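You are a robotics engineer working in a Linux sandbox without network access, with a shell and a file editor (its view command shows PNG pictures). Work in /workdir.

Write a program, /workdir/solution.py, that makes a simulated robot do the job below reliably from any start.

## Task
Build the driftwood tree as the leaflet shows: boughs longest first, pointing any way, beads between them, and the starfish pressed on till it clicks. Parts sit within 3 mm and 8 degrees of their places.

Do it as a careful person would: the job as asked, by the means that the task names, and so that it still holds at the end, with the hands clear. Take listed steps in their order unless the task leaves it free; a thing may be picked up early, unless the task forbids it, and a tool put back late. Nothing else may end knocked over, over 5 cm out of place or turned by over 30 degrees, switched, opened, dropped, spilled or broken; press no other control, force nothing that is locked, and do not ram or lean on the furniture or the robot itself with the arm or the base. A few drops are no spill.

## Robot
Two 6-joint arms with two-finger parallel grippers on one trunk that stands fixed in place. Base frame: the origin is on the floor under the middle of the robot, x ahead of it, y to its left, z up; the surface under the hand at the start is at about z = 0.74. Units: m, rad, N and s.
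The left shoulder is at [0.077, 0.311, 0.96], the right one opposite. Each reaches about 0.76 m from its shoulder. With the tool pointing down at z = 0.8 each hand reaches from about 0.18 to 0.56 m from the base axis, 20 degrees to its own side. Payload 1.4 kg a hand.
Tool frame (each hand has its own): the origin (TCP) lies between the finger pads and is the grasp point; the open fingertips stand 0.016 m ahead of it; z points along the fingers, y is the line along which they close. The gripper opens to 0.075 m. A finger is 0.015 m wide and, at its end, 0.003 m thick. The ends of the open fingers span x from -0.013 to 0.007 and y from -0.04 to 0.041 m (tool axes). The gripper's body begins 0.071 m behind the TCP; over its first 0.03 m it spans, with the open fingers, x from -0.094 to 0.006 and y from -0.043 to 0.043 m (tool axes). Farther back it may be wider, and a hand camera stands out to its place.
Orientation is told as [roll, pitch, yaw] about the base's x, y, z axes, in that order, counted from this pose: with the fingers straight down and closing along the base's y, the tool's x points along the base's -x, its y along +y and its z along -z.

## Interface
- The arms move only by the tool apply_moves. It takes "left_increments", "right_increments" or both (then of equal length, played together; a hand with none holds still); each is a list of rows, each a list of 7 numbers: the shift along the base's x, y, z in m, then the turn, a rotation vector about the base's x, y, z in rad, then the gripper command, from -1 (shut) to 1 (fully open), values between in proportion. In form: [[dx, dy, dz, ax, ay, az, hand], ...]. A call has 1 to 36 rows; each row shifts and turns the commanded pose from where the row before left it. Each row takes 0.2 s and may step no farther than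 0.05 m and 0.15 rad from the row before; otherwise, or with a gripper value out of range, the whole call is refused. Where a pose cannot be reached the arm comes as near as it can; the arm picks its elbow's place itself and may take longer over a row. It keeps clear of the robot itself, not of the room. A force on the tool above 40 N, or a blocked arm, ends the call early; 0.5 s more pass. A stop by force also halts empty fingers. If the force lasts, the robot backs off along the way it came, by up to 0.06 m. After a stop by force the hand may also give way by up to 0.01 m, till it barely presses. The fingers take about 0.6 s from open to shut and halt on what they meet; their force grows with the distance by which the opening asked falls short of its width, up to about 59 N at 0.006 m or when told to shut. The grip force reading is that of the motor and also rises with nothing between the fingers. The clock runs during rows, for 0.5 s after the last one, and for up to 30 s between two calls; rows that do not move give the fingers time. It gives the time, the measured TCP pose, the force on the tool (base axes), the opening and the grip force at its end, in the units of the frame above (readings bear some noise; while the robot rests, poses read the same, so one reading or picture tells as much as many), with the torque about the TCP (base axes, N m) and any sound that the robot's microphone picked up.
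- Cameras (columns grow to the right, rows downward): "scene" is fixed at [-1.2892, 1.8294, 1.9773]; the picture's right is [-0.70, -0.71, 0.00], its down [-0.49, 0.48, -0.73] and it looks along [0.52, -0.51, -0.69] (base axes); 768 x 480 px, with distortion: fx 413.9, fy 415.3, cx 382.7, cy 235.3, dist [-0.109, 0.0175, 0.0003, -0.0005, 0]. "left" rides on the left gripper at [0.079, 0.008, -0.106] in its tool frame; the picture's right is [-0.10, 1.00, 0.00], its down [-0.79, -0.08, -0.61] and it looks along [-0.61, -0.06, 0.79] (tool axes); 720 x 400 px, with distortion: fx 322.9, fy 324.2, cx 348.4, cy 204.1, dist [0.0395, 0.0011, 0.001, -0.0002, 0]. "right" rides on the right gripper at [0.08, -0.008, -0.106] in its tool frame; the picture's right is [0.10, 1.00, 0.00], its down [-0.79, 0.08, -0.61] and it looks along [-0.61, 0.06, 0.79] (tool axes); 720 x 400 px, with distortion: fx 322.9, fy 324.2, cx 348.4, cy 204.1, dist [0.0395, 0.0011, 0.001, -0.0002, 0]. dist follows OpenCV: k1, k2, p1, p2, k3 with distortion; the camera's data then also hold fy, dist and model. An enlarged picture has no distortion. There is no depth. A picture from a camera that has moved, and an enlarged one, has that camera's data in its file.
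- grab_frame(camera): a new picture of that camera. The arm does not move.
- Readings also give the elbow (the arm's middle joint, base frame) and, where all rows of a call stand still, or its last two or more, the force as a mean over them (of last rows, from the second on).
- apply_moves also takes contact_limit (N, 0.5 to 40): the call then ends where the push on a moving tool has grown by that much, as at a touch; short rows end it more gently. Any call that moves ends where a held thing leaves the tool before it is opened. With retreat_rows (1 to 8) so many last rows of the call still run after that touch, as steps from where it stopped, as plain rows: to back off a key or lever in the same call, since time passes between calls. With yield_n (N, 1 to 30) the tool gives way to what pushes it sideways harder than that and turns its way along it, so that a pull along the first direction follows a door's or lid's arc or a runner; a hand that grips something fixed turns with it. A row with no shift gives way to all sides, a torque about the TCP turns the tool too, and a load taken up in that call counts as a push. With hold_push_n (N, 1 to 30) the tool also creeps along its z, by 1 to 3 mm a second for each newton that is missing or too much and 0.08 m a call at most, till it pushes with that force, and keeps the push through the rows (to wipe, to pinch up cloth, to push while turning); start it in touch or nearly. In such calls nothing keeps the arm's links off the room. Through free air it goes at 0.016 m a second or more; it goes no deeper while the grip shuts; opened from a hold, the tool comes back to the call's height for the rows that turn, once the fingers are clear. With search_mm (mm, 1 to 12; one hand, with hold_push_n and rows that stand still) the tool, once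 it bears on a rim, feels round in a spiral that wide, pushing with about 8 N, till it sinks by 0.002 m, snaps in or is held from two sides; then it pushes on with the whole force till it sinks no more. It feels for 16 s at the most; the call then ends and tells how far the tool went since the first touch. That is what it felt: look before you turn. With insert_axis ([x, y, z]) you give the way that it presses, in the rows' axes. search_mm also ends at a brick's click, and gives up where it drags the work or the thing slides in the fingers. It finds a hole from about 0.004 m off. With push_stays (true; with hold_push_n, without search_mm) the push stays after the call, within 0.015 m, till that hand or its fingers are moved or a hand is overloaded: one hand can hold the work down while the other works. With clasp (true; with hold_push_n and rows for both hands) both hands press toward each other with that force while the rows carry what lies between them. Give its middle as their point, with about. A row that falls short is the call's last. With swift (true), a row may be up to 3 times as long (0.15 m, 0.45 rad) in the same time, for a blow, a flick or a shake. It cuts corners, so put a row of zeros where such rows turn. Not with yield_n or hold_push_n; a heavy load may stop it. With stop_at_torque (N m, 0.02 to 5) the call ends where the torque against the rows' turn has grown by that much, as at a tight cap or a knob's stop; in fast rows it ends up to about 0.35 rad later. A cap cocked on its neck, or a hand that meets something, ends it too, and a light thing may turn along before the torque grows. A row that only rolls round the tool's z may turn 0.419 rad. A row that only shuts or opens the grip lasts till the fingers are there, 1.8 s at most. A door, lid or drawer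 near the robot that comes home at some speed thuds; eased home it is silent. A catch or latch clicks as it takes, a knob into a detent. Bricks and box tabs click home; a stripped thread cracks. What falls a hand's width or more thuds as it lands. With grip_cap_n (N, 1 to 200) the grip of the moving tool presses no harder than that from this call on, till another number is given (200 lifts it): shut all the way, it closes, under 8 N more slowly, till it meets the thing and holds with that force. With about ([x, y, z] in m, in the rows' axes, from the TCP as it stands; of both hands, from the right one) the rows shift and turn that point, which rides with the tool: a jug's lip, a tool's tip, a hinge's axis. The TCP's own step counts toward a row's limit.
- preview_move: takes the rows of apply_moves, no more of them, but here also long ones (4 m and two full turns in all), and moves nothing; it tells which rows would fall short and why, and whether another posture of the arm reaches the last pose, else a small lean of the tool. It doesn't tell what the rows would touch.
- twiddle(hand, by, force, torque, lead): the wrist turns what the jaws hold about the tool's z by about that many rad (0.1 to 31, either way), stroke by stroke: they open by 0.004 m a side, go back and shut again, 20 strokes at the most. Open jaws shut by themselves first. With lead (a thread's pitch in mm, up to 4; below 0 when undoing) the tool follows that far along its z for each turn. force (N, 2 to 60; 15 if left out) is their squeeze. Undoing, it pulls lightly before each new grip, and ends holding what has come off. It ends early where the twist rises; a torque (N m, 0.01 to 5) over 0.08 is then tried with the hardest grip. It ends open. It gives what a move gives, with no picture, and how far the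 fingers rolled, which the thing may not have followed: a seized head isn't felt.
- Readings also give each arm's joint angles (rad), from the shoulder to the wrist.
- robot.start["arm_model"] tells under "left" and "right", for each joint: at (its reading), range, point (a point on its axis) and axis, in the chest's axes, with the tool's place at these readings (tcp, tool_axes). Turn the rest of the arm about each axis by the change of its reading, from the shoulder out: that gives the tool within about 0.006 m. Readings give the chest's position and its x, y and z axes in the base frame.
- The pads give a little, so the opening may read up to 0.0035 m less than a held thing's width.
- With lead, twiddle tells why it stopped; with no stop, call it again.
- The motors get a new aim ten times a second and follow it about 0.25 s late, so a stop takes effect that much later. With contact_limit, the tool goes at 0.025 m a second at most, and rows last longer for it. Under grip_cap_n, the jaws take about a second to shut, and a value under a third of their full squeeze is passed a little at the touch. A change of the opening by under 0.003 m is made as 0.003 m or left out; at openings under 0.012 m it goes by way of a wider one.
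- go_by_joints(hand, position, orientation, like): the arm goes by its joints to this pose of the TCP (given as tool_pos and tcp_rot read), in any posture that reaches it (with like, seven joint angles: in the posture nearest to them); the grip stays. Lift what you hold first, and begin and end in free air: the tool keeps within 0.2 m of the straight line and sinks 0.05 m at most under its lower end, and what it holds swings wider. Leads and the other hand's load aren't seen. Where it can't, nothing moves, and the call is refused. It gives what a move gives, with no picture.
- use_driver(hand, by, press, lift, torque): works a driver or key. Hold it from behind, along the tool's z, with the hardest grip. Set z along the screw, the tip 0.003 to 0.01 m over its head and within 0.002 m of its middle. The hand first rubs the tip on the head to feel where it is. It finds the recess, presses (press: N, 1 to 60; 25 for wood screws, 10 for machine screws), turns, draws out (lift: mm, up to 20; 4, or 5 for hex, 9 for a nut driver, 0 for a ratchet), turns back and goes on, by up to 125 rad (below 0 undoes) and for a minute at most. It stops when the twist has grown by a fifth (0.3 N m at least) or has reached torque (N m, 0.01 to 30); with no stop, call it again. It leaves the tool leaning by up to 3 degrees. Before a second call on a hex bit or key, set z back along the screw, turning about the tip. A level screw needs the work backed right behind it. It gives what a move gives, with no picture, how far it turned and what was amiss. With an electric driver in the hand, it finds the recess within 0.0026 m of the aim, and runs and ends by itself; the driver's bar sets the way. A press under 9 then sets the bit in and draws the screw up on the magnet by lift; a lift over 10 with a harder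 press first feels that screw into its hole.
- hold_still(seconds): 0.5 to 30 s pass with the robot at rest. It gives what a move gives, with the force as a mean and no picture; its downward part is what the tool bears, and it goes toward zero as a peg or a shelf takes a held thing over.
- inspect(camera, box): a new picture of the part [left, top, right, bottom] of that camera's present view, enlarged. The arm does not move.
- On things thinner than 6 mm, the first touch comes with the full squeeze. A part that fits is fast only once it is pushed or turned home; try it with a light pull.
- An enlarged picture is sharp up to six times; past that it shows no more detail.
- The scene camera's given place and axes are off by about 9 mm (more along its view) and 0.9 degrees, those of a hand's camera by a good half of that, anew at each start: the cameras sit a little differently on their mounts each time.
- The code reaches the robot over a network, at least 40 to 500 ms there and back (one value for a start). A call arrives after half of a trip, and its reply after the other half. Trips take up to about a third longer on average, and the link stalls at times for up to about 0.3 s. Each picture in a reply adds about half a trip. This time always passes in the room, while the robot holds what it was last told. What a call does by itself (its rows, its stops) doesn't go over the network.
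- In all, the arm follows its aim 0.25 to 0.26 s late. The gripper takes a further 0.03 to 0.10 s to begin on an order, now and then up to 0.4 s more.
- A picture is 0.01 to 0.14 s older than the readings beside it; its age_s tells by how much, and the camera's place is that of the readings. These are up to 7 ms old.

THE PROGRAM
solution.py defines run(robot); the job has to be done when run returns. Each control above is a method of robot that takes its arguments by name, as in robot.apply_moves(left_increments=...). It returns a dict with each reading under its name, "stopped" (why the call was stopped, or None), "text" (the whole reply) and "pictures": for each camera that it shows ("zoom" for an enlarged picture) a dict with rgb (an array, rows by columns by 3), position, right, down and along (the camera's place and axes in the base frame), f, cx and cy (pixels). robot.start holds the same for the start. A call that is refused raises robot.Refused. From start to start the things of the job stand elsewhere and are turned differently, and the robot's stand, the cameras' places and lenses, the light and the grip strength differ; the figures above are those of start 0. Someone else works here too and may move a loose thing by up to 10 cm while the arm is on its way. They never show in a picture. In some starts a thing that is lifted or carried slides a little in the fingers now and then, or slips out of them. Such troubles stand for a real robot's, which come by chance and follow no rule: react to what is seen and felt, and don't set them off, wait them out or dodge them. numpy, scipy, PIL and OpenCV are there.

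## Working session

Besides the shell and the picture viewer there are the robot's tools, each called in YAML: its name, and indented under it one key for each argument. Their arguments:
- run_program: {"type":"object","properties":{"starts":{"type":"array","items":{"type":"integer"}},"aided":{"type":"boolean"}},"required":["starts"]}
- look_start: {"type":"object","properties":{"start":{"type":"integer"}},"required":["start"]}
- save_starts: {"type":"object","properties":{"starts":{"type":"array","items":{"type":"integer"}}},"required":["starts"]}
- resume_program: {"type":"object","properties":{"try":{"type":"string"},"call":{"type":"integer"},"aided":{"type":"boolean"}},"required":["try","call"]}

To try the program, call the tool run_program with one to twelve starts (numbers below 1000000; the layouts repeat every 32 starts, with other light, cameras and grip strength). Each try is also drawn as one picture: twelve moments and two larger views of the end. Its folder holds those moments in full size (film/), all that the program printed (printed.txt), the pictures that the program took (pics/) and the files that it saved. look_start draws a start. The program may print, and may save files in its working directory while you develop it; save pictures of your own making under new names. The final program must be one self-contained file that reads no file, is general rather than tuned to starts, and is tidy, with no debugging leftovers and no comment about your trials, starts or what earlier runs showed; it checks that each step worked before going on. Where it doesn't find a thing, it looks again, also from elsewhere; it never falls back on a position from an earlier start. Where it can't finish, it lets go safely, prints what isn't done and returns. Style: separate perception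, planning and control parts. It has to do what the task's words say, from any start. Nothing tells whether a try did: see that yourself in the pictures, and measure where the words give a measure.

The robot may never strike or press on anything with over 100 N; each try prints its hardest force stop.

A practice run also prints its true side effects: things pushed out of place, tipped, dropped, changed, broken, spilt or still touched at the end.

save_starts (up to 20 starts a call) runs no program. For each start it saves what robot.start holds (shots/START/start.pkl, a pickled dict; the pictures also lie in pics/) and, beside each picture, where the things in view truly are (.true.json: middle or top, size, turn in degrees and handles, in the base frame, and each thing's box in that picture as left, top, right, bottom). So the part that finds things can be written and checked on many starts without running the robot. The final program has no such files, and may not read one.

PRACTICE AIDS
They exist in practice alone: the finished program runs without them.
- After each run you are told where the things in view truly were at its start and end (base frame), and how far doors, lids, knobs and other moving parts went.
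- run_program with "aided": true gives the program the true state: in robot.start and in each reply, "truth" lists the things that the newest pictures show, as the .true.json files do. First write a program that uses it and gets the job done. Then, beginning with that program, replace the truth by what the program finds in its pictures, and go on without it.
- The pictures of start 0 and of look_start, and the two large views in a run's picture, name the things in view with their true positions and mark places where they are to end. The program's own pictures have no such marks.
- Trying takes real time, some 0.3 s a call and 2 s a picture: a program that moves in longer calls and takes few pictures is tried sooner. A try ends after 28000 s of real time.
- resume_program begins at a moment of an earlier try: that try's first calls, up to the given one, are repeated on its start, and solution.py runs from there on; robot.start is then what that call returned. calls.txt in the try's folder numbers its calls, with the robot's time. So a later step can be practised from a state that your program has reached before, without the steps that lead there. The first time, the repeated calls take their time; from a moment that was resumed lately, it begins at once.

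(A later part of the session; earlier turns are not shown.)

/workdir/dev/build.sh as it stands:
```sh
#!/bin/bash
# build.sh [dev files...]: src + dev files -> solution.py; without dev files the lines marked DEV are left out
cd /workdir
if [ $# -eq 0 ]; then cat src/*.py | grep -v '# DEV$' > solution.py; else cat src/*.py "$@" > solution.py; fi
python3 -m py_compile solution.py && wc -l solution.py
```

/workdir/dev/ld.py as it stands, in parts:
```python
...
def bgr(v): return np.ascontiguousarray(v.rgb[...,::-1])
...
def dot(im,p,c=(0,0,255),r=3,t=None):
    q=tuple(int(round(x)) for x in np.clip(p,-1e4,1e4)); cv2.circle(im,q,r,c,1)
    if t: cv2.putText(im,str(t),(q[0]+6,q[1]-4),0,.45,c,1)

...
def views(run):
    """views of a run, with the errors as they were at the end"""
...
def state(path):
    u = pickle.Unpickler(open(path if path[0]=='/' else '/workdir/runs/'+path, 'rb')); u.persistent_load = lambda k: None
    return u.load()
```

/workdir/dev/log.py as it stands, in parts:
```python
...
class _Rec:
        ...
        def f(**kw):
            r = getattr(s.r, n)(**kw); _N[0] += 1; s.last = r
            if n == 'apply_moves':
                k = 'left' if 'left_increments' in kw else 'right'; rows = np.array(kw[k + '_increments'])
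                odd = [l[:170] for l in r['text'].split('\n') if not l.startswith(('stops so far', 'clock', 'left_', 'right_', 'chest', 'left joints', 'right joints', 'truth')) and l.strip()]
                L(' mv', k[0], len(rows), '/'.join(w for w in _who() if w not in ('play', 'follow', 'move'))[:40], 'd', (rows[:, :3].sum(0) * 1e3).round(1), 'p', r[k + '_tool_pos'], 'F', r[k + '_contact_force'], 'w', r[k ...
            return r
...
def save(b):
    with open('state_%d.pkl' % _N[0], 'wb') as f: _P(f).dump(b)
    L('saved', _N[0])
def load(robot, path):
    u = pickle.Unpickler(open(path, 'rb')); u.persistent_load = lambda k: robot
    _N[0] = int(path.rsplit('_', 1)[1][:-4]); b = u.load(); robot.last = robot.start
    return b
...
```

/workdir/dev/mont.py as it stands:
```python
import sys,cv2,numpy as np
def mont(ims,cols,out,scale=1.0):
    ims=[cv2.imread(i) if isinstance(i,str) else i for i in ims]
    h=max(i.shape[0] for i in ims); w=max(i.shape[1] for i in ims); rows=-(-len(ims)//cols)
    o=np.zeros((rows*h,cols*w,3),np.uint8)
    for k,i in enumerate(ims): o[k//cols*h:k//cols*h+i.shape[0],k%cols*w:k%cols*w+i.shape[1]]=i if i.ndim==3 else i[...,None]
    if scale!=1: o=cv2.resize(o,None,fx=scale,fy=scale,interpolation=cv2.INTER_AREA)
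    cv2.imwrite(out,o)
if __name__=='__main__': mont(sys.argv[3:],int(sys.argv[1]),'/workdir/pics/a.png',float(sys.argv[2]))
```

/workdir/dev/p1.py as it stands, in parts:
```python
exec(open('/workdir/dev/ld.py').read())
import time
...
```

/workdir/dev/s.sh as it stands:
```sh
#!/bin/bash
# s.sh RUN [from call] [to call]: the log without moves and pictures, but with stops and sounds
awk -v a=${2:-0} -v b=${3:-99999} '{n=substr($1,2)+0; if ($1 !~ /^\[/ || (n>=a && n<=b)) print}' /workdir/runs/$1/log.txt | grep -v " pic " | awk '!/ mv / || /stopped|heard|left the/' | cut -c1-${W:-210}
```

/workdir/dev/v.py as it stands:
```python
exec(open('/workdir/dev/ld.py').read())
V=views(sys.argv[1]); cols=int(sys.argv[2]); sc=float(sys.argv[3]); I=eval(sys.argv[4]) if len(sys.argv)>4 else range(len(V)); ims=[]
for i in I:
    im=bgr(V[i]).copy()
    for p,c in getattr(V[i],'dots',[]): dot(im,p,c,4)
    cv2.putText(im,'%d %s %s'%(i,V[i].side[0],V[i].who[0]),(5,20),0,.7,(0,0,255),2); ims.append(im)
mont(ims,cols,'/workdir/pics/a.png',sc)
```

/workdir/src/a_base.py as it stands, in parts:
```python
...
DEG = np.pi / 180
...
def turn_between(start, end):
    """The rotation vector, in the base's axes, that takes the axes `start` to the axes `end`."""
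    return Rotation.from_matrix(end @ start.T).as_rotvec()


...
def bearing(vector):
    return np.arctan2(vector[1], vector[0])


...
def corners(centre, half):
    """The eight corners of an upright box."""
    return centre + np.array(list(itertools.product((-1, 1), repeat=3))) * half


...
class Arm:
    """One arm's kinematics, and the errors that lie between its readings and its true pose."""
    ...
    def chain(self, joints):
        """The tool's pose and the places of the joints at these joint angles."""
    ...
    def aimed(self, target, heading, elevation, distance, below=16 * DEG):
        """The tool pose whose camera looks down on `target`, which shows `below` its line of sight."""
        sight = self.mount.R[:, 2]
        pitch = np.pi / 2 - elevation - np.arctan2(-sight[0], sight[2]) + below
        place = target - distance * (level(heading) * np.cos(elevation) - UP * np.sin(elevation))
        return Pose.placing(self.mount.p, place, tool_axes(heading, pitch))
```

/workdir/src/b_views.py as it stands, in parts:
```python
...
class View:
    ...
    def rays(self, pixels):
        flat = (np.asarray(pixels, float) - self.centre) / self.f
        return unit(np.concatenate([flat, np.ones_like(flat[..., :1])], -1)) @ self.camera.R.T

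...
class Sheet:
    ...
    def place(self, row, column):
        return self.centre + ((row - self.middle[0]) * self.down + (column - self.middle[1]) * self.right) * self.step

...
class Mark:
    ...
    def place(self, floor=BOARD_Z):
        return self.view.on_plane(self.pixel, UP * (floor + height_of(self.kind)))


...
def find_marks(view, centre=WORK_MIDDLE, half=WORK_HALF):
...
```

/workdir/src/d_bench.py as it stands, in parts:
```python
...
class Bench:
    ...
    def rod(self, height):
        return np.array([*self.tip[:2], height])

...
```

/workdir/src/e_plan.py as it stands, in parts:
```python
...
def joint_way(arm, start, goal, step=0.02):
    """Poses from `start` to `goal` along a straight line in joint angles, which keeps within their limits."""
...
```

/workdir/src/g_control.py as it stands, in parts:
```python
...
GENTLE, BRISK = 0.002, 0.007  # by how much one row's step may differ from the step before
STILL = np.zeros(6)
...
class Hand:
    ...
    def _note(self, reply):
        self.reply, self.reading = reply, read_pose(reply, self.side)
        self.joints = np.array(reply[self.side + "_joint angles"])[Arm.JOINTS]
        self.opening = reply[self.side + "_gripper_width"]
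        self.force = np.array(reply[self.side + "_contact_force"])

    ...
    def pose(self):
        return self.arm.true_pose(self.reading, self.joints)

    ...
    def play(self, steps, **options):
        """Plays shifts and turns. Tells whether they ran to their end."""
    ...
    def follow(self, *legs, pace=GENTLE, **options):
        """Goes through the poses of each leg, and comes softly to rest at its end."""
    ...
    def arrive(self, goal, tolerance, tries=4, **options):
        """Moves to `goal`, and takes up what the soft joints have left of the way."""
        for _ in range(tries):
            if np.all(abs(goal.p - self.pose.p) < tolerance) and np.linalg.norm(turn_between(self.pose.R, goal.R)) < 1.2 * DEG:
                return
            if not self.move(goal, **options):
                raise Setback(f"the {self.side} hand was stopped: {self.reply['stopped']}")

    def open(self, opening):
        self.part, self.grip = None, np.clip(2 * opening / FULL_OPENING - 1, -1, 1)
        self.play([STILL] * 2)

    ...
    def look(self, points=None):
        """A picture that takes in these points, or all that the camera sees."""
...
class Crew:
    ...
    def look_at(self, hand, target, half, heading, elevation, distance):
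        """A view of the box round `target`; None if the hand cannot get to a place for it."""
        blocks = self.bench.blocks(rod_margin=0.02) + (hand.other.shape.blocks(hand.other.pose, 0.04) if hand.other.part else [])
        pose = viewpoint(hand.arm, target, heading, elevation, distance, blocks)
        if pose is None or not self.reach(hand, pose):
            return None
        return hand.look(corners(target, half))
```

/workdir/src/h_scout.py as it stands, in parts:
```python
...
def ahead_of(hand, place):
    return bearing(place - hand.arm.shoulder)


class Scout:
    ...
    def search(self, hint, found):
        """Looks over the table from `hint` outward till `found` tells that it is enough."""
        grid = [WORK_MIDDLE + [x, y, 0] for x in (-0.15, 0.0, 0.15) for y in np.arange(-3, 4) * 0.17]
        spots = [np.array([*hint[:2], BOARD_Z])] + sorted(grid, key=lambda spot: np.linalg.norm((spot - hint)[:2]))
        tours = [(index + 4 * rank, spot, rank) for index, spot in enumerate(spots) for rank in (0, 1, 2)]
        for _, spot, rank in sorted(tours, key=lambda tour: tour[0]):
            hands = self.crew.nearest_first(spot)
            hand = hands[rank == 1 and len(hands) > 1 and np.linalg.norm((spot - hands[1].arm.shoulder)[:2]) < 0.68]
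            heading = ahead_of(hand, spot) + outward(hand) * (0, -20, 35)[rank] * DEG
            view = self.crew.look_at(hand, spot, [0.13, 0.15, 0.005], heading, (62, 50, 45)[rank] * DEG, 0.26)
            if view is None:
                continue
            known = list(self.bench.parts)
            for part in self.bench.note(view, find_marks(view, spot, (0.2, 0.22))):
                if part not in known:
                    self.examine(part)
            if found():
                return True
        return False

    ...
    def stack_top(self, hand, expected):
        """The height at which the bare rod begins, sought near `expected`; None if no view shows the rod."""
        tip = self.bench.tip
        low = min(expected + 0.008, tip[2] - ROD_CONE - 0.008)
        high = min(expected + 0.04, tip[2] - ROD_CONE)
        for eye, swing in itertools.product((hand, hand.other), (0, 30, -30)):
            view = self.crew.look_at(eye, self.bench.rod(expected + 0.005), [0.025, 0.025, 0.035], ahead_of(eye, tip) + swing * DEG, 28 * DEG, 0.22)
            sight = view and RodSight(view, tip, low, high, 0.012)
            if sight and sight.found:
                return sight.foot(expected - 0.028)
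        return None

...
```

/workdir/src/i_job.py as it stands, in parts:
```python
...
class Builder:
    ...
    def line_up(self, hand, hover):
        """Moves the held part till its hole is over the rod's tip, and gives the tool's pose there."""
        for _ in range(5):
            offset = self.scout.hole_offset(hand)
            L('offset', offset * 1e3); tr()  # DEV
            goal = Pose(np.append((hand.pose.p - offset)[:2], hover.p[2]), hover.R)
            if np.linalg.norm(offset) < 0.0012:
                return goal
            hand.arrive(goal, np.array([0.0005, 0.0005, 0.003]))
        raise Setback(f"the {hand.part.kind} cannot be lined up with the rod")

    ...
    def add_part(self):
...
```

```bash
cd /workdir && awk '{n=substr($1,2)+0; if (n>=124 && n<=156) print}' runs/018_start0/log.txt | cut -c1-150 | grep -v "mis\|truth"; grep "pic.*stack_top" runs/018_start0/log.txt
```

```text
[124]  mv l 2 close_on/take/add_part/dev_run d [0. 0. 0.] p [0.4794, 0.477, 0.7714] F [-0.4, 0.1, 1.0] w 0.0214 58.7
[125]  mv l 14 take/add_part d [-0.  -0.  60.1] p [0.4734, 0.4736, 0.8229] F [0.0, -0.5, -0.2] w 0.0214 58.9
[126]  mv l 36 _travel/reach/go d [  -7.9 -319.5  206.3] p [0.4656, 0.1572, 1.0324] F [-0.6, 0.2, -0.6] w 0.0214 58.8
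[127]  mv l 7 arrive/thread d [ -0.   -3.1 -13.1] p [0.4677, 0.1535, 1.0222] F [-0.4, -0.3, 0.6] w 0.0214 59.4
[128]  mv l 5 arrive/thread d [-2.2  0.6 -3. ] p [0.4651, 0.1537, 1.016] F [-0.1, 0.0, -0.7] w 0.0214 59.7
[129]  mv l 4 arrive/thread d [0.5 0.4 3.3] p [0.4653, 0.1539, 1.0174] F [-0.4, -0.3, -0.1] w 0.0214 58.4
[130]  pic 44 l _gauge/hole_offset/line_up
[131]  mv r 27 _travel/reach/_watch d [217.  395.4 -60. ] p [0.4816, 0.012, 0.9675] F [-0.2, 0.1, 0.3] w 0.0435 0.1
[132]  pic 45 r _gauge/hole_offset/line_up
[132] offset [-0.2175 -3.3413  0.    ]
[133]  mv l 5 arrive/line_up d [0.3 3.5 1.7] p [0.4663, 0.157, 1.0189] F [-0.5, -0.1, -0.4] w 0.0214 59.2
[134]  mv l 3 arrive/line_up d [-0.6  0.3  0.3] p [0.4658, 0.157, 1.0202] F [0.9, -0.3, -0.3] w 0.0214 58.6
[135]  pic 46 l _gauge/hole_offset/line_up
[136]  pic 47 r _gauge/hole_offset/line_up
[136] offset [-0.1213 -2.2941  0.    ]
[137]  mv l 4 arrive/line_up d [ 0.2  2.3 -0.9] p [0.4648, 0.1587, 1.0203] F [-0.8, 0.2, -0.1] w 0.0214 58.6
[138]  mv l 3 arrive/line_up d [ 0.9  0.7 -1. ] p [0.4654, 0.16, 1.0203] F [0.4, 0.2, 0.8] w 0.0214 58.5
[139]  mv l 3 arrive/line_up d [ 0.3 -0.6 -1. ] p [0.4665, 0.1595, 1.0186] F [0.0, -0.4, 1.5] w 0.0214 59.1
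[140]  mv l 3 arrive/line_up d [-0.8 -0.1  0.7] p [0.4649, 0.16, 1.0189] F [-1.2, 0.4, -0.3] w 0.0214 58.6
[141]  pic 48 l _gauge/hole_offset/line_up
[142]  pic 49 r _gauge/hole_offset/line_up
[142] offset [-0.733   2.8444  0.    ]
[143]  mv l 4 arrive/line_up d [ 0.6 -2.9  0.5] p [0.4658, 0.1579, 1.0203] F [-1.4, 0.9, -1.2] w 0.0214 58.6
[144]  mv l 3 arrive/line_up d [-0.7 -0.8 -1. ] p [0.4654, 0.1565, 1.0204] F [-0.6, 0.4, 0.1] w 0.0214 59.3
[145]  mv l 3 arrive/line_up d [-0.3  0.6 -1.1] p [0.4653, 0.1572, 1.019] F [0.6, 0.1, 0.6] w 0.0214 58.4
[146]  pic 50 l _gauge/hole_offset/line_up
[147]  pic 51 r _gauge/hole_offset/line_up
[147] offset [-0.4221 -0.5867  0.    ]
[148]  mv l 13 thread/add_part d [  0.5   0.6 -27.6] p [0.4652, 0.1572, 0.9912] F [0.2, -0.5, 0.2] w 0.0214 59.1
[148] entry [  0.1567  -0.3546 -27.9957]
[149]  mv r 27 _travel/reach/go d [-217.2 -395.3   60.2] p [0.2638, -0.381, 1.0243] F [0.6, -0.6, 0.4] w 0.0435 0.1
[150]  mv l 22 thread/add_part d [   0.1    0.  -167.8] p [0.4657, 0.1573, 0.8244] F [-0.3, -0.2, -1.0] w 0.0214 59.2
[150] down 0.0 [ 0.3431 -0.1158  1.0641]
[151]  mv l 2 open/let_go/thread/add_part d [0. 0. 0.] p [0.4658, 0.1576, 0.8244] F [-0.9, 1.2, 0.2] w 0.0444 0.0
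[152]  mv l 12 let_go/thread d [-37.7  13.8  15.1] p [0.4293, 0.1707, 0.8376] F [0.4, -0.5, 0.2] w 0.0444 0.1
[153]  mv l 9 _travel/reach/look_at d [-16.4  -5.2  72.8] p [0.4114, 0.1667, 0.9078] F [-0.1, -0.2, -0.6] w 0.0444 0.1
[154]  pic 52 l look_at/stack_top/let_go
[154] stack 3 -26.2
[155]  mv l 12 _travel/reach/look_at d [20.9 -5.3 56.7] p [0.4324, 0.1601, 0.9683] F [-1.2, -0.2, -0.3] w 0.0444 0.0
[156]  pic 53 l look_at/search/let_go
[82]  pic 32 r look_at/stack_top/let_go
[113]  pic 41 l look_at/stack_top/let_go
[154]  pic 52 l look_at/stack_top/let_go
```

```bash
cd /workdir && python3 dev/v.py 018_start0 3 0.75 "[32,41,52,30,31,40,50,51,53]"
```

```text
(no output)
```

View /workdir/pics/a.png

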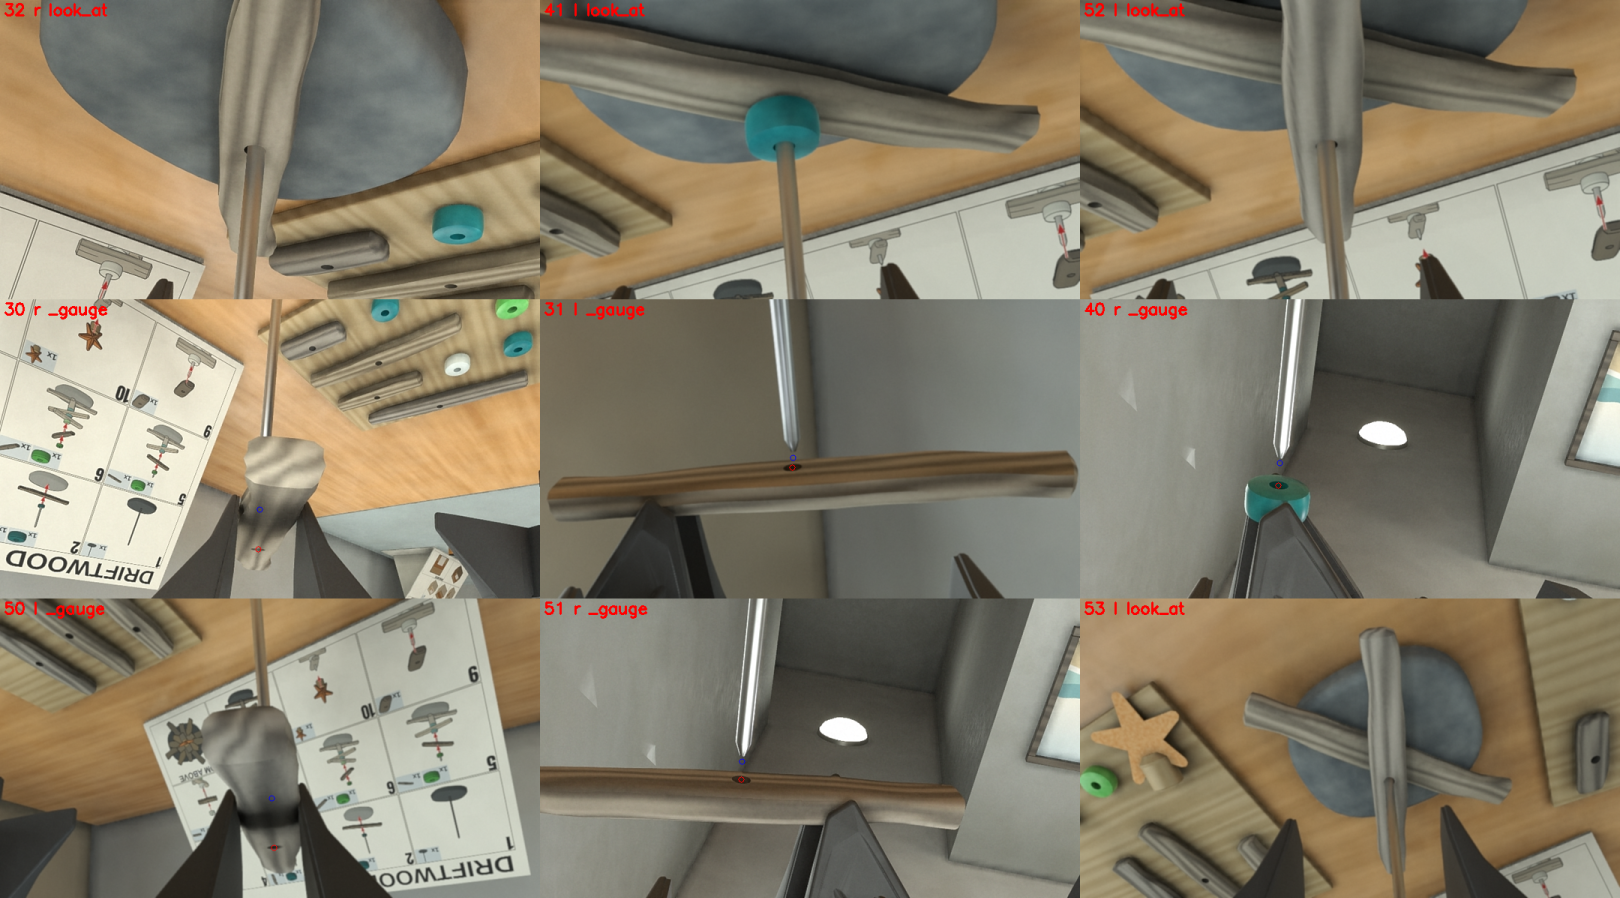

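```bash
cd /workdir && cat > dev/sub.py <<'E'
import os; os.chdir('/workdir')
def sub(path, old, new):
    path='src/'+[f for f in sorted(os.listdir('src')) if f.startswith(path)][0] if '/' not in path else path
    s=open(path).read(); assert s.count(old)==1,(path,old,s.count(old)); open(path,'w').write(s.replace(old,new))
E
python3 - <<'E'
exec(open('/workdir/dev/sub.py').read())
sub('h_','''            hand = hands[rank == 1 and len(hands) > 1 and np.linalg.norm((spot - hands[1].arm.shoulder)[:2]) < 0.68]
''','''            hand = hands[-1] if rank == 1 and np.linalg.norm((spot - hands[-1].arm.shoulder)[:2]) < 0.68 else hands[0]
''')
sub('h_','''        for eye, swing in itertools.product((hand, hand.other), (0, 30, -30)):
            view = self.crew.look_at(eye, self.bench.rod(expected + 0.005), [0.025, 0.025, 0.035], ahead_of(eye, tip) + swing * DEG, 28 * DEG, 0.22)
''','''        grain = bearing([part for part in self.bench.tree if part.kind == "bough"][-1].pose.R[:, 0])
        ways = [(eye, ahead_of(eye, tip) + swing * DEG) for eye in (hand, hand.other) for swing in (0, 25, -25, 45, -45)]
        for eye, heading in sorted(ways, key=lambda way: abs(np.sin(way[1] - grain)) < 0.55):
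            view = self.crew.look_at(eye, self.bench.rod(expected + 0.005), [0.025, 0.025, 0.035], heading, 28 * DEG, 0.22)
''')
sub('i_','''hand.arrive(goal, np.array([0.0005, 0.0005, 0.003]))''','''hand.arrive(goal, np.array([0.0006, 0.0006, 0.003]), 3)''')
E
cat > dev/e12.py <<'E'

def dev_run(robot):
    b=load(robot,'/workdir/runs/018_start0/state_54.pkl')
    try:
        while len(b.bench.tree)<15: b.add_part()
    finally: save(b)
E
dev/build.sh dev/e12.py dev/log.py
```

```text
1785 solution.py
```

resume_program:
  try: "018_start0"
  call: 54
  aided: true

```text
start 0: the program ran to its end; ended at 1793 s after 822 calls; force stops 0; side effects: none; picture: runs/019_start0/film.png
truly, at the start (base frame, m): driftwood bough middle [0.532, -0.185, 0.755], turned 5.0 degrees; teal glass bead middle [0.513, 0.291, 0.754], turned -92.0 degrees; driftwood bough middle [0.524, 0.464, 0.755], turned -4.0 degrees; teal glass bead middle [0.454, -0.132, 0.754], turned -87.0 degrees; driftwood bough middle [0.547, 0.348, 0.755], turned -1.0 degrees; teal glass bead middle [0.432, 0.41, 0.754], turned -92.0 degrees; driftwood bough middle [0.562, -0.068, 0.755], turned 5.0 degrees; green glass bead middle [0.441, -0.075, 0.754], turned -87.0 degrees; driftwood bough middle [0.574, -0.125, 0.755], turned 1.0 degrees; green glass bead middle [0.426, 0.352, 0.754], turned -92.0 degrees; driftwood bough middle [0.577, 0.404, 0.755], turned -1.0 degrees; white glass bead middle [0.487, 0.408, 0.754], turned -92.0 degrees; driftwood bough middle [0.585, -0.009, 0.755], turned 5.0 degrees; white glass bead middle [0.459, 0.289, 0.754], turned -12.0 degrees; driftwood bough middle [0.59, 0.288, 0.755], turned -4.0 degrees; starfish topper middle [0.43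, -0.014, 0.756], turned -100.0 degrees
truly, at the end (base frame, m): driftwood bough middle [0.508, 0.145, 0.777], turned 45.0 degrees; teal glass bead middle [0.509, 0.145, 0.79], turned -111.0 degrees; driftwood bough middle [0.508, 0.144, 0.803], turned -19.0 degrees; teal glass bead middle [0.509, 0.144, 0.841], turned -66.0 degrees; driftwood bough middle [0.509, 0.145, 0.829], turned -21.0 degrees; teal glass bead middle [0.509, 0.145, 0.816], turned -130.0 degrees; driftwood bough middle [0.509, 0.144, 0.854], turned -24.0 degrees; green glass bead middle [0.509, 0.145, 0.867], turned -103.0 degrees; driftwood bough middle [0.508, 0.146, 0.88], turned -24.0 degrees; green glass bead middle [0.508, 0.145, 0.893], turned -128.0 degrees; driftwood bough middle [0.655, 0.133, 0.752], turned 111.0 degrees; white glass bead middle [0.488, 0.408, 0.754], turned -92.0 degrees; driftwood bough middle [0.585, -0.009, 0.755], turned 5.0 degrees; white glass bead middle [0.46, 0.29, 0.754], turned -12.0 degrees; driftwood bough middle [0.591, 0.288, 0.755], turned -4.0 degrees; starfish topper middle [0.43, -0.015, 0.756], turned -100.0 degrees
Part 6: the teal has slipped out of the left hand.
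Part 9: the fingers have missed the bough.
Part 9: the bough cannot be lined up with the rod.
Part 9: the bough cannot be lined up with the rod.
Part 9: the bough cannot be lined up with the rod.
Part 9: the bough cannot be lined up with the rod.
Part 11: the bough does not go on the rod.
Part 11: the bough does not go on the rod.
Part 11: the bough cannot be lined up with the rod.
Part 11: the bough is not where it was.
Part 11: the bough is not where it was.
Part 11: the bough is not where it was.
Part 11: the bough does not go on the rod.
Part 11: the left hand was stopped: stopped in row 4 (left hand): the force on the tool changed by as much as was asked; the commanded pose now lies on the row's line, as far along as the tool got.
Part 11: the bough cannot be taken as it lies.
Traceback (most recent call last):
  File "solution.py", line 1779, in run
    try: (globals().get('dev_run') or _run)(rec)
         ~~~~~~~~~~~~~~~~~~~~~~~~~~~~~~~~~~^^^^^
  File "solution.py", line 1726, in dev_run
    while len(b.bench.tree)<15: b.add_part()
                                ~~~~~~~~~~^^
  File "solution.py", line 1721, in add_part
    raise Setback(f"part {count + 1}, the {ORDER[count]}, could not be put on")
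sol.Setback: part 11, the bough, could not be put on
```

```bash
cd /workdir && W=170 dev/s.sh 019_start0 150 700 | grep -v "entry\|down " | sed 's/truth//; s/  */ /g' | awk '/plan 5/,/plan 6/'; echo ......; W=170 dev/s.sh 019_start0 150 900 | sed 's/truth//; s/  */ /g' | awk '/plan 8/{c++} c>=1' | head -48
```

```text
[214] plan 5 teal 0.030 [ 0.454 -0.1232 0.76 ] left True [-0.004 0.0043 0.0062]
[229] mis left rod 0.42 off -2.9 lean 0.0 hole 1.00 e 2.2 z 0.1
[231] mis right rod 0.60 off 1.9 lean -0.6 hole 0.83 e -5.6 z 2.5
[231] offset [-5.7042 -0.083 0. ]
[231] ('bead', [0.502, 0.144, 1.005], -66.0, 2)
[234] mis left rod 0.50 off -2.7 lean 0.0 hole 1.00 e 0.2 z 1.9
[235] mis right rod 0.59 off 2.0 lean -0.6 hole 0.82 e -0.1 z 2.6
[235] offset [-0.1124 -0.1506 0. ]
[235] ('bead', [0.507, 0.144, 1.004], -66.0, 2)
[238] mv l 16 thread/add_part d [ -1. -0.9 -85.4] p [0.519, 0.1387, 0.9458] F [1.8, -0.3, 1.8] w 0.0041 53.0 stopped in row 9 (left hand): the held thing left the tool
[238] SETBACK the teal has slipped out of the left hand
[242] stack 6 -2.2
[242] ('bead', [0.508, 0.145, 0.842], -66.0, 0)
[242] plan 6 bough 0.143 [ 0.5591 -0.0567 0.762 ] left True [-0.0478 -0. 0.0042]
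......
[305] plan 8 bough 0.124 [ 0.5758 -0.1135 0.762 ] right False [-0.0088 -0. 0.0042]
[328] plan 8 bough 0.124 [0.3095 0.0893 0.762 ] left True [-0.01 -0. 0.0038]
[342] SETBACK the fingers have missed the bough
[346] plan 8 bough 0.124 [0.3129 0.0863 0.754 ] left True [-0.01 -0. 0.0038]
[359] mis left rod 0.47 off -3.0 lean 0.0 hole 0.30 e 3.0 z 0.6
[361] mis right rod 0.58 off 2.0 lean -0.6 hole 0.81 e 0.4 z -1.0
[361] offset [-0.0225 -3.2178 0. ]
[361] ('bough', [0.508, 0.142, 1.003], -19.0, 1)
[365] mis left rod 0.44 off -2.8 lean 0.0 hole 0.30 e -14.5 z -6.2
[366] mis right rod 0.56 off 2.0 lean -0.3 hole 0.86 e -0.1 z -2.4
[366] offset [ 2.0748 14.8494 0. ]
[366] ('bough', [0.508, 0.145, 1.001], -20.0, 0)
[369] mis left rod 0.59 off -1.1 lean 0.0 hole 0.28 e 12.7 z 0.9
[370] mis right rod 0.57 off 2.2 lean -0.6 hole 0.86 e -0.4 z 3.7
[370] offset [ -2.19 -12.5797 0. ]
[370] ('bough', [0.505, 0.132, 1.001], -19.0, 0)
[374] mis left rod 0.45 off -2.4 lean 0.0 hole 0.30 e -3.7 z 11.0
[375] mis right rod 0.57 off 2.2 lean -0.6 hole 0.70 e -0.7 z -1.3
[375] offset [-0.0958 3.9723 0. ]
[375] ('bough', [0.507, 0.143, 1.0], -20.0, 1)
[378] mis left rod 0.55 off -1.3 lean 0.0 hole 0.29 e 12.1 z 0.3
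[379] mis right rod 0.58 off 2.2 lean -0.6 hole 0.87 e -0.3 z 0.0
[379] offset [ -2.0489 -12.1061 0. ]
[379] ('bough', [0.507, 0.14, 1.003], -19.0, 1)
[382] SETBACK the bough cannot be lined up with the rod
[385] mv l 8 lay_down/recover d [ 1.1 1. -16.8] p [0.3071, 0.0747, 0.7656] F [-0.8, -0.6, 0.2] w 0.0228 59.2 stopped in row 8 (left hand): the force on the tool chan
[391] plan 8 bough 0.124 [0.3123 0.0854 0.754 ] left True [-0.01 -0. 0.0038]
[406] mis left rod 0.49 off -2.0 lean 0.0 hole 0.31 e -3.3 z 11.3
[407] mis right rod 0.57 off 2.6 lean -0.3 hole 0.75 e -1.1 z -1.3
[407] offset [-0.5317 3.7641 0. ]
[407] ('bough', [0.506, 0.143, 0.999], -18.0, 1)
[411] mis left rod 0.56 off -1.1 lean -0.3 hole 0.33 e -0.7 z 10.8
[412] mis right rod 0.57 off 2.6 lean -0.3 hole 0.81 e -0.2 z 0.5
[412] offset [-0.1265 0.7542 0. ]
[412] ('bough', [0.506, 0.139, 0.999], -18.0, 1)
[413] mv l 13 thread/add_part d [ 0.2 -0.8 -26.1] p [0.5042, 0.1354, 1.0112] F [0.4, -0.8, -0.1] w 0.023 59.0 stopped in row 11 (left hand): the force on the tool chan
[416] mis left rod 0.58 off -1.0 lean 0.0 hole 0.32 e 6.8 z 0.3
[417] mis right rod 0.57 off 2.8 lean -0.3 hole 0.86 e -0.8 z 1.2
[417] offset [-1.765 -6.6209 0. ]
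[417] ('bough', [0.506, 0.138, 1.002], -18.0, 1)
[420] mis left rod 0.45 off -3.0 lean 0.0 hole 0.31 e -3.7 z 11.0
[421] mis right rod 0.57 off 2.8 lean -0.3 hole 0.77 e -0.7 z -1.2
[421] offset [-0.1038 4.0297 0. ]
[421] ('bough', [0.507, 0.143, 0.999], -18.0, 1)
[425] mis left rod 0.47 off -1.0 lean 0.0 hole 0.35 e 4.0 z 0.1
[426] mis right rod 0.59 off 3.0 lean -0.6 hole 0.81 e -1.3 z -0.3
[426] offset [-1.8625 -3.5498 0. ]
[426] ('bough', [0.506, 0.142, 1.001], -18.0, 1)
```

```bash
cd /workdir && W=200 dev/s.sh 019_start0 560 900 | sed 's/truth//; s/  */ /g' | grep -v "mis \|offset\|^\[[0-9]*\] (" | head -60
```

```text
[565] entry [ 0.2832 0.5449 -24.3058]
[567] down 0.0 [0.4811 0.0502 0.5366]
[571] stack 9 -1.8
[571] plan 9 green 0.030 [0.4133 0.3609 0.76 ] left True [-0.0058 -0.001 0.0062]
[595] entry [ 0.592 0.5297 -26.7199]
[597] down 0.0 [ 0.051 -0.0302 3.9639]
[601] stack 10 -1.2
[601] plan 10 bough 0.105 [0.5647 0.417 0.762 ] left True [-0.0088 -0. 0.0042]
[628] mv l 13 thread/add_part d [ 0.2 -1.2 -26.6] p [0.507, 0.1506, 1.011] F [-0.2, 0.2, -0.6] w 0.023 59.3 stopped in row 11 (left hand): the force on the tool changed by as much as was asked; the
[632] mv l 13 thread/add_part d [ 0.4 -1.1 -25.5] p [0.5048, 0.1501, 1.0093] F [-1.8, 0.1, -0.9] w 0.023 58.4 stopped in row 9 (left hand): the force on the tool changed by as much as was asked; th
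[634] SETBACK the bough does not go on the rod
[643] plan 10 bough 0.105 [0.5687 0.4183 0.762 ] left True [-0.0088 -0. 0.0042]
[668] mv l 13 thread/add_part d [ 0.4 0.5 -28.4] p [0.5078, 0.1502, 1.0096] F [2.8, -1.0, 0.3] w 0.0228 59.0 stopped in row 10 (left hand): the force on the tool changed by as much as was asked; t
[673] mv l 13 thread/add_part d [ -0.4 -1. -28. ] p [0.5081, 0.1496, 1.0097] F [1.9, 0.0, 0.1] w 0.0228 58.2 stopped in row 11 (left hand): the force on the tool changed by as much as was asked; th
[674] SETBACK the bough does not go on the rod
[683] plan 10 bough 0.105 [0.5704 0.4183 0.7666] left True [-0.0088 -0. 0.0042]
[718] SETBACK the bough cannot be lined up with the rod
[731] plan 10 bough 0.105 [0.5793 0.4217 0.762 ] left True [-0.0088 -0. 0.0042]
[736] SETBACK the bough is not where it was
[744] plan 10 bough 0.105 [0.5772 0.4184 0.7681] left True [-0.0088 -0. 0.0042]
[747] SETBACK the bough is not where it was
[753] plan 10 bough 0.105 [0.5803 0.4202 0.762 ] left True [-0.0088 -0. 0.0042]
[756] SETBACK the bough is not where it was
[760] plan 10 bough 0.105 [0.5711 0.4182 0.762 ] left True [-0.0088 -0. 0.0042]
[783] mv l 14 thread/add_part d [ 0. 0.5 -29.5] p [0.5089, 0.1518, 1.0097] F [-0.4, -0.1, 0.1] w 0.0228 59.4 stopped in row 11 (left hand): the force on the tool changed by as much as was asked; 
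[799] mv l 13 thread/add_part d [ 0.8 0.7 -28.6] p [0.5061, 0.1477, 1.0094] F [1.2, -1.4, 0.7] w 0.0228 58.7 stopped in row 10 (left hand): the force on the tool changed by as much as was asked; t
[800] SETBACK the bough does not go on the rod
[809] plan 10 bough 0.105 [0.5744 0.4191 0.762 ] left True [-0.0088 -0. 0.0042]
[818] mv l 6 arrive/take d [-3.4 -0.9 -8.5] p [0.593, 0.4118, 0.7735] F [-0.4, 0.0, -0.4] w 0.0437 0.1 stopped in row 4 (left hand): the force on the tool changed by as much as was asked; the command
[818] SETBACK the left hand was stopped: stopped in row 4 (left hand): the force on the tool changed by as much as was asked; the commanded pose now lies on the row's line, as far along as the tool go
[818] plan 10 bough 0.105 [0.5809 0.419 0.754 ] left True [-0.0088 -0. 0.0042]
[837] entry [ 3.3417 -1.2163 -11.5018]
[839] mv l 16 thread/add_part d [ -3.3 1.3 -81.1] p [0.5303, 0.1486, 1.0153] F [-1.1, -0.1, -0.6] w 0.023 59.3 stopped in row 8 (left hand): the force on the tool changed by as much as was asked; t
[839] down 0.0 [26.8699 -1.9864 85.4098]
[840] mv l 2 open/let_go/thread/add_part d [0. 0. 0.] p [0.5291, 0.149, 1.013] F [-0.6, 0.0, 0.5] w 0.0439 0.1 heard: thud
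[876] SETBACK the bough cannot be taken as it lies
[876] saved 876
[876] Traceback (most recent call last):
 File "solution.py", line 1779, in run
 try: (globals().get('dev_run') or _run)(rec)
 ~~~~~~~~~~~~~~~~~~~~~~~~~~~~~~~~~~^^^^^
 File "solution.py", line 1726, in dev_run
 while len(b.bench.tree)<15: b.add_part()
 ~~~~~~~~~~^^
 File "solution.py", line 1721, in add_part
 raise Setback(f"part {count + 1}, the {ORDER[count]}, could not be put on")
sol.Setback: part 11, the bough, could not be put on

[876] cpu 51.246427237
```

```bash
cd /workdir && awk '{n=substr($1,2)+0; if (n>=718 && n<=760) print}' runs/019_start0/log.txt | grep " pic" | cut -c1-60 | tr '\n' ';'; python3 - <<'E'
exec(open('/workdir/dev/ld.py').read())
V=views('019_start0')
S=[v for v in V if 722<=v.call<=747]
ims=[]
for v in S[:9]:
    im=bgr(v).copy()
    for m in find_marks(v,np.array([.57,.42]),(.14,.14)): dot(im,m.pixel,(0,0,255),6,m.kind)
    t=[t for t in v.truth if 'bough' in t['name'] and abs(t['centre'][1]-.405)<.02]
    cv2.putText(im,'%d %d %s'%(v.n,v.call,[(x['centre'],x['tilt']) for x in t]),(5,20),0,.6,(0,0,255),2); ims.append(im)
mont(ims,3,'/workdir/pics/a.png',.7)
E
```

```text
[725]  pic 198 l look_at/look_down_on/examine;[727]  pic 199 l look_at/look_down_on/examine;[729]  pic 200 l look_at/look_down_on/examine;[731]  pic 201 l look_at/look_down_on/examine;[734]  pic 202 l look_at/look_down_on/take;[736]  pic 203 l take/add_part/dev_run;[738]  pic 204 l look_at/look_down_on/examine;[740]  pic 205 l look_at/look_down_on/examine;[742]  pic 206 l look_at/look_down_on/examine;[744]  pic 207 l look_at/look_down_on/examine;[747]  pic 208 l look_at/look_down_on/take;[749]  pic 209 l look_at/look_down_on/examine;[751]  pic 210 l look_at/look_down_on/examine;[753]  pic 211 l look_at/look_down_on/examine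;[756]  pic 212 l look_at/look_down_on/take;[758]  pic 213 l look_at/look_down_on/examine;[760]  pic 214 l look_at/look_down_on/examine;
```

View /workdir/pics/a.png

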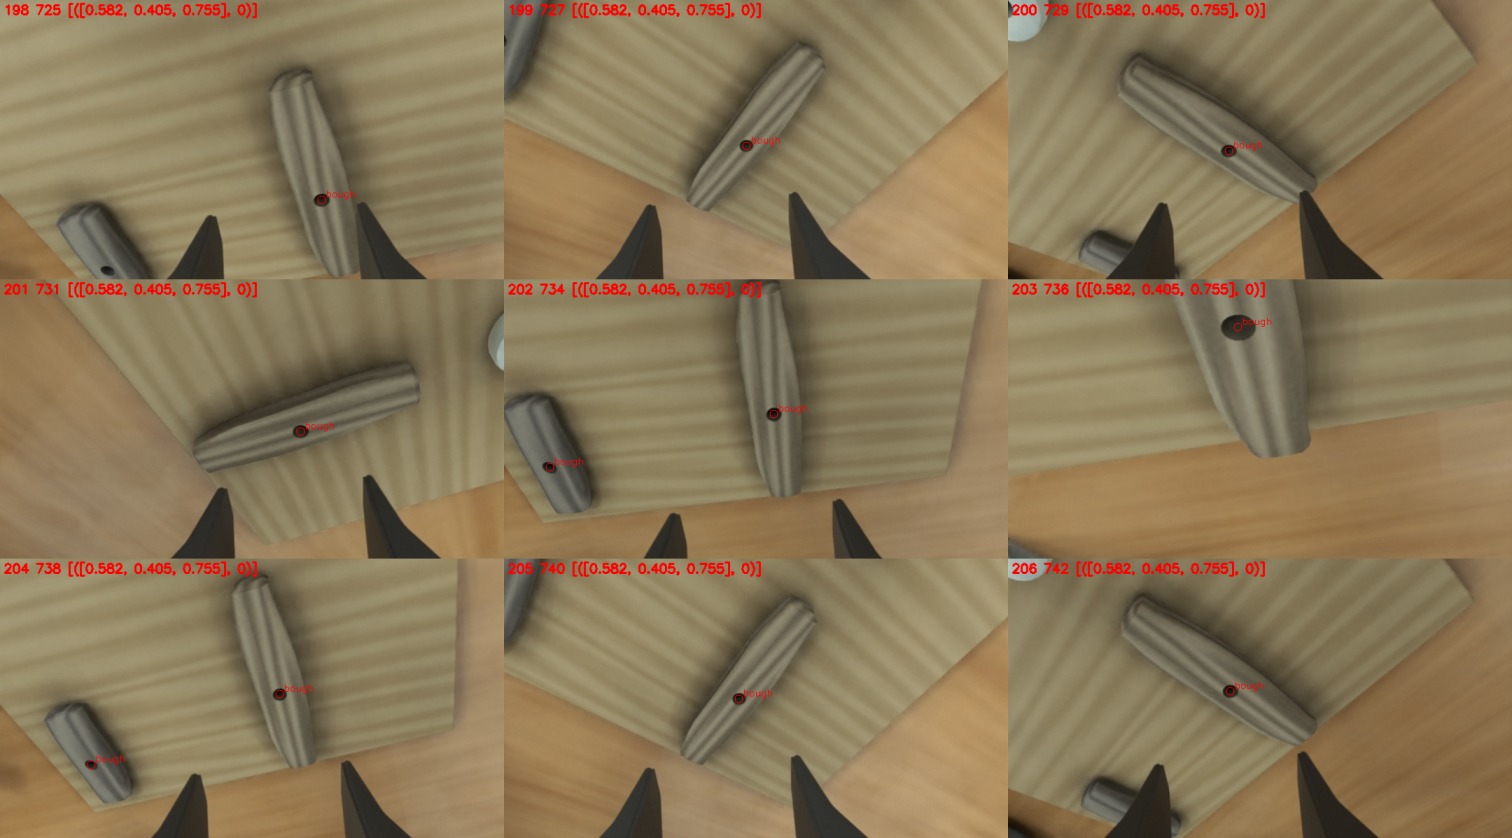

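```bash
cd /workdir && python3 - <<'E'
exec(open('/workdir/dev/ld.py').read())
V=views('019_start0')
for v in [v for v in V if 722<=v.call<=760 or 601<=v.call<=608]:
    for m in find_marks(v,np.array([.57,.42]),(.05,.05)): print(v.n,v.who[1][:8],m.place(),'q',(v.joints/DEG).round(),'el %.0f'%(np.arcsin(-v.rays(m.pixel)[2])/DEG))
b=state('019_start0/state_876.pkl')
for p in b.bench.parts: print(p.kind,p.pose.p,len(p.marks),p.length)
print([ (h.arm.errors/Arm.ERROR_SPREAD).round(1) for h in b.crew.hands])
E
```

```text
160 look_dow [0.566  0.4179 0.762 ] q [-11.  62.  41.  65.  88. -15.] el 58
161 add_part [0.565  0.4179 0.762 ] q [-15.  37.  98.   7.  79. -17.] el 33
199 look_dow [0.576  0.4201 0.762 ] q [-10.  67.  27.  75.  94.  23.] el 57
200 look_dow [0.5704 0.4171 0.762 ] q [-14.  63.  42.  65.  76. -63.] el 50
201 look_dow [0.5815 0.4231 0.762 ] q [ -9.  72.  23.  76. 104.  59.] el 50
202 look_dow [0.5784 0.4204 0.762 ] q [-12.  67.  24.  77.  86. -19.] el 59
203 add_part [0.5395 0.4167 0.762 ] q [-15.  39.  93.   9.  78. -19.] el 43
204 look_dow [0.5716 0.4171 0.762 ] q [-12.  61.  37.  71.  85. -27.] el 59
205 look_dow [0.5806 0.4209 0.762 ] q [-10.  68.  23.  78.  93.  23.] el 58
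206 look_dow [0.5703 0.4175 0.762 ] q [-13.  62.  42.  66.  77. -63.] el 53
207 look_dow [0.578  0.4228 0.762 ] q [ -7.  69.  22.  77. 104.  61.] el 52
208 look_dow [0.571  0.4191 0.762 ] q [-10.  58.  41.  70.  89. -17.] el 59
209 look_dow [0.5726 0.4193 0.762 ] q [-12.  62.  32.  74.  86. -27.] el 60
210 look_dow [0.5776 0.4201 0.762 ] q [-10.  68.  25.  77.  94.  23.] el 57
211 look_dow [0.5829 0.4196 0.762 ] q [-11.  71.  17.  80.  83. -41.] el 60
212 look_dow [0.5705 0.4198 0.762 ] q [-12.  63.  32.  75.  85. -18.] el 60
213 look_dow [0.573  0.4182 0.762 ] q [-12.  64.  33.  73.  86. -27.] el 58
214 look_dow [0.5711 0.4182 0.762 ] q [-10.  59.  47.  58.  97.  23.] el 54
star [ 0.4234 -0.0062  0.759 ] 0 0.03
white [0.4479 0.2996 0.76  ] 8 0.03
white [0.4734 0.4185 0.76  ] 8 0.03
bough [0.583  0.3008 0.762 ] 8 0.067
bough [0.5821 0.0038 0.762 ] 5 0.086
bough [0.6189 0.4188 0.762 ] 1 0.09417264803385038
bough [0.5396 0.4169 0.762 ] 1 0.085
bough [0.6471 0.1514 0.7483] 4 0.105
[array([-2.2, -0.1,  0.1,  1.3,  0.2,  1.5, -1.9, -1.9, -0.6, -0.7, -0.3,  1.2, -0.4, -0.2,  0.5,  0.8,  0.7,  0.2]), array([ 2.6, -0.3,  0.1, -0.5,  0.6, -0.2,  1.3,  0.3,  0.1, -0.1,  0.1, -0.7, -0.3,  0.1,  0.2,  0.5,  0.5,  0.1])]
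```

```bash
cd /workdir && awk '{n=substr($1,2)+0; if (n>=732 && n<=737) print}' runs/019_start0/log.txt | cut -c1-250; python3 - <<'E'
exec(open('/workdir/dev/ld.py').read())
V=views('019_start0')
d=pickle.load(open('runs/019_start0/log.pkl','rb'))
for i in (161,199,200,201,202,203,204,208,211):
    v=V[i]; fk=v.arm.chain(v.joints)[0]; print(i,v.reading.p,((v.reading.p-fk.p)*1e3).round(1),(turn_between(fk.R,v.reading.R)/DEG).round(1),d['views'][i]['pic'].get('age_s'),round(v.f),v.centre,[t['centre'] for t in v.truth if 'bough' in t['name'] and abs(t['centre'][1]-.405)<.02])
print(d['views'][203]['pic'])
E
```

```text
[732]  mv l 2 open/take/add_part/dev_run d [0. 0. 0.] p [0.5891, 0.3872, 0.8345] F [-3.7, -0.3, -0.2] w 0.0439 0.1
[733]  mv l 17 _travel/reach/look_at d [-26.5  20.7  36.2] p [0.5667, 0.4078, 0.8763] F [-2.7, -0.7, -0.5] w 0.0439 0.0
[734]  pic 202 l look_at/look_down_on/take
[735]  mv l 11 _travel/reach/go d [  2.9   5.7 -45.3] p [0.5742, 0.4148, 0.8311] F [2.2, 0.3, -0.3] w 0.0439 0.0
[736]  pic 203 l take/add_part/dev_run
[736] SETBACK the bough is not where it was
[737]  mv l 11 _travel/reach/look_at d [-11.5  -3.3  40.1] p [0.5589, 0.4106, 0.8709] F [-1.2, -0.3, -0.7] w 0.0439 0.0
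161 [0.5553 0.4098 0.8255] [-0.6 -0.3 -0.1] [-0.1 -0.  -0.1] 0.035 992 [409.5 563. ] [[0.577, 0.404, 0.755]]
199 [0.5711 0.3836 0.8595] [ 0.2 -0.  -0.2] [-0.  -0.1 -0. ] 0.046 579 [323.2 359.4] [[0.582, 0.405, 0.755]]
200 [0.574  0.4256 0.831 ] [-0.1 -0.4  0.1] [-0.  -0.1 -0.1] 0.029 574 [333.2 356.1] [[0.582, 0.405, 0.755]]
201 [0.5892 0.3873 0.8348] [0.4 0.5 0.6] [-0.  -0.1  0.1] 0.049 590 [433.3 365.9] [[0.582, 0.405, 0.755]]
202 [0.5667 0.4076 0.8765] [ 0.2 -0.2 -0.1] [-0.  -0.1  0. ] 0.047 662 [373.5 411. ] [[0.582, 0.405, 0.755]]
203 [0.5731 0.4143 0.8306] [-0.9 -0.8 -0.7] [-0.1  0.1 -0.1] 0.046 952 [446.8 591.2] [[0.582, 0.405, 0.755]]
204 [0.5587 0.4108 0.8709] [ 0.1 -0.1  0.3] [ 0.  -0.1 -0. ] 0.048 609 [399.  378.1] [[0.582, 0.405, 0.755]]
208 [0.5502 0.4017 0.8793] [-0.  -0.2 -0.1] [-0. -0.  0.] 0.054 598 [376.8 371.1] [[0.582, 0.405, 0.755]]
211 [0.5795 0.4105 0.8677] [0.2 0.2 0.2] [-0.1 -0.1  0.1] 0.027 613 [414.2 382.6] [[0.582, 0.405, 0.755]]
{'position': array([0.446 , 0.4375, 0.8606]), 'right': array([0.2018, 0.9733, 0.1092]), 'down': array([ 0.1915, -0.1486,  0.9701]), 'along': array([ 0.9606, -0.1749, -0.2163]), 'f': 952.5, 'cx': 446.8, 'cy': 591.2, 'age_s': 0.046}
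```

```bash
cd /workdir && python3 - <<'E'
exec(open('/workdir/dev/ld.py').read())
V=views('019_start0')
S=[v for v in V if v.who[0]=='take' and v.call>600]
ims=[]
for v in S[:6]:
    im=bgr(v).copy(); t=[t['centre'] for t in v.truth if 'bough' in t['name'] and abs(t['centre'][1]-.405)<.02]
    for m in find_marks(v,np.array([.57,.42]),(.08,.08)): dot(im,m.pixel,(0,0,255),6,str(m.place().round(3))); print(v.n,v.call,m.place(),t,v.reading.p,(v.joints/DEG).round())
    cv2.putText(im,'%d %d'%(v.n,v.call),(5,20),0,.6,(0,0,255),2); ims.append(im)
mont(ims,3,'/workdir/pics/a.png',.6)
E
ls runs/019_start0/pics | sed -n 400,412p
```

```text
161 606 [0.565  0.4179 0.762 ] [[0.577, 0.404, 0.755]] [0.5553 0.4098 0.8255] [-15.  37.  98.   7.  79. -17.]
173 648 [0.5657 0.4191 0.762 ] [[0.578, 0.406, 0.755]] [0.5589 0.4107 0.8272] [-15.  37.  98.   7.  79. -17.]
187 688 [0.5677 0.4189 0.762 ] [[0.58, 0.406, 0.755]] [0.56   0.4111 0.8347] [-15.  36.  97.   8.  78. -18.]
203 736 [0.5395 0.4167 0.762 ] [[0.582, 0.405, 0.755]] [0.5731 0.4143 0.8306] [-15.  39.  93.   9.  78. -19.]
216 765 [0.5701 0.4183 0.762 ] [[0.582, 0.405, 0.755]] [0.5624 0.4116 0.8264] [-15.  38.  96.   9.  78. -19.]
234 814 [0.5708 0.4193 0.762 ] [[0.583, 0.406, 0.755]] [0.5656 0.4153 0.8261] [-16.  39.  94.   9.  77. -20.]
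790_zoom.png
792_zoom.json
792_zoom.png
794_zoom.json
794_zoom.png
797_zoom.json
797_zoom.png
799_zoom.json
799_zoom.png
801_zoom.json
801_zoom.png
803_zoom.json
803_zoom.png
```

View /workdir/pics/a.png

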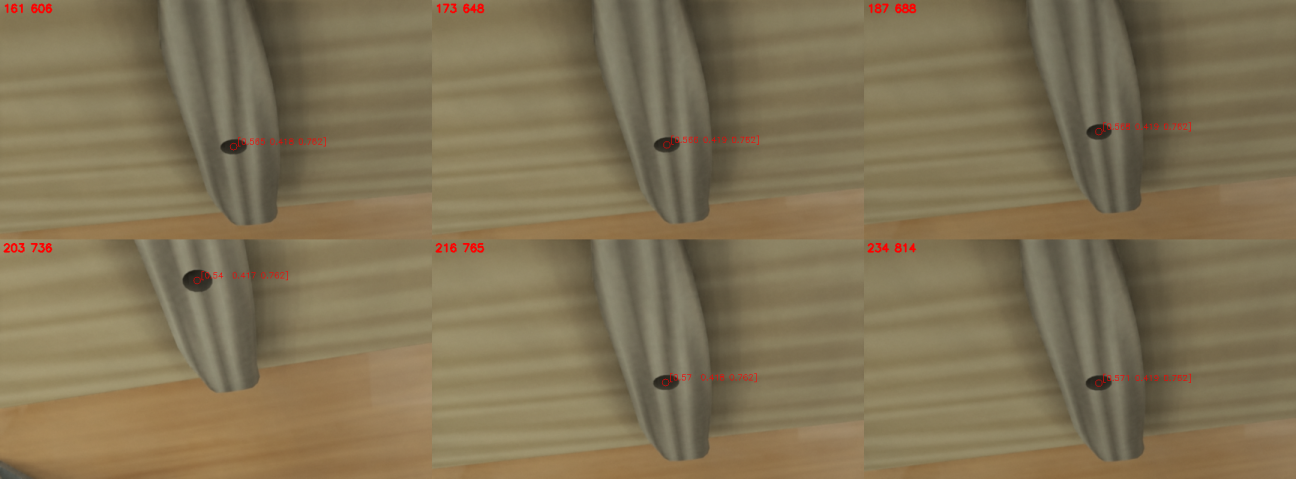

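```bash
cd /workdir && grep -n "^ *73[3-7]\b" runs/019_start0/calls.txt | cut -c1-150; cat > dev/e13.py <<'E'

def dev_run(robot):
    b=load(robot,'/workdir/runs/019_start0/state_876.pkl'); h=b.crew.hands[0]
    for k in b.crew.hands: k._note(robot.start); k.part=None
    h.grip=2*.044/.075-1
    P=np.array([.570,.418,.762])
    def pic(t):
        v=h.look(corners(P,[.05,.05,.005])); print(t,[m.place() for m in find_marks(v,P,(.06,.06))],v.reading.p,(h.joints/DEG).round(1))
    pic('a'); pic('b'); h.play([STILL]); pic('c'); h.play([STILL]*5); pic('d')
    near=h.pose
    for el,d in ((58,.2),(62,.2)):
        far=h.arm.aimed(P+[.008,0,0],0,el*DEG,d)
        h.follow(joint_way(h.arm,h.pose,far),pace=BRISK); pic('far'); h.play([STILL]*5); pic('far2')
        h.follow(joint_way(h.arm,h.pose,near),pace=BRISK); pic('near'); pic('near2')
E
dev/build.sh dev/e13.py dev/log.py
```

```text
733:733 1475.8 s apply_moves
734:734 1475.9 s inspect
735:735 1478.9 s apply_moves
736:736 1479.1 s inspect
737:737 1482.1 s apply_moves
1793 solution.py
```

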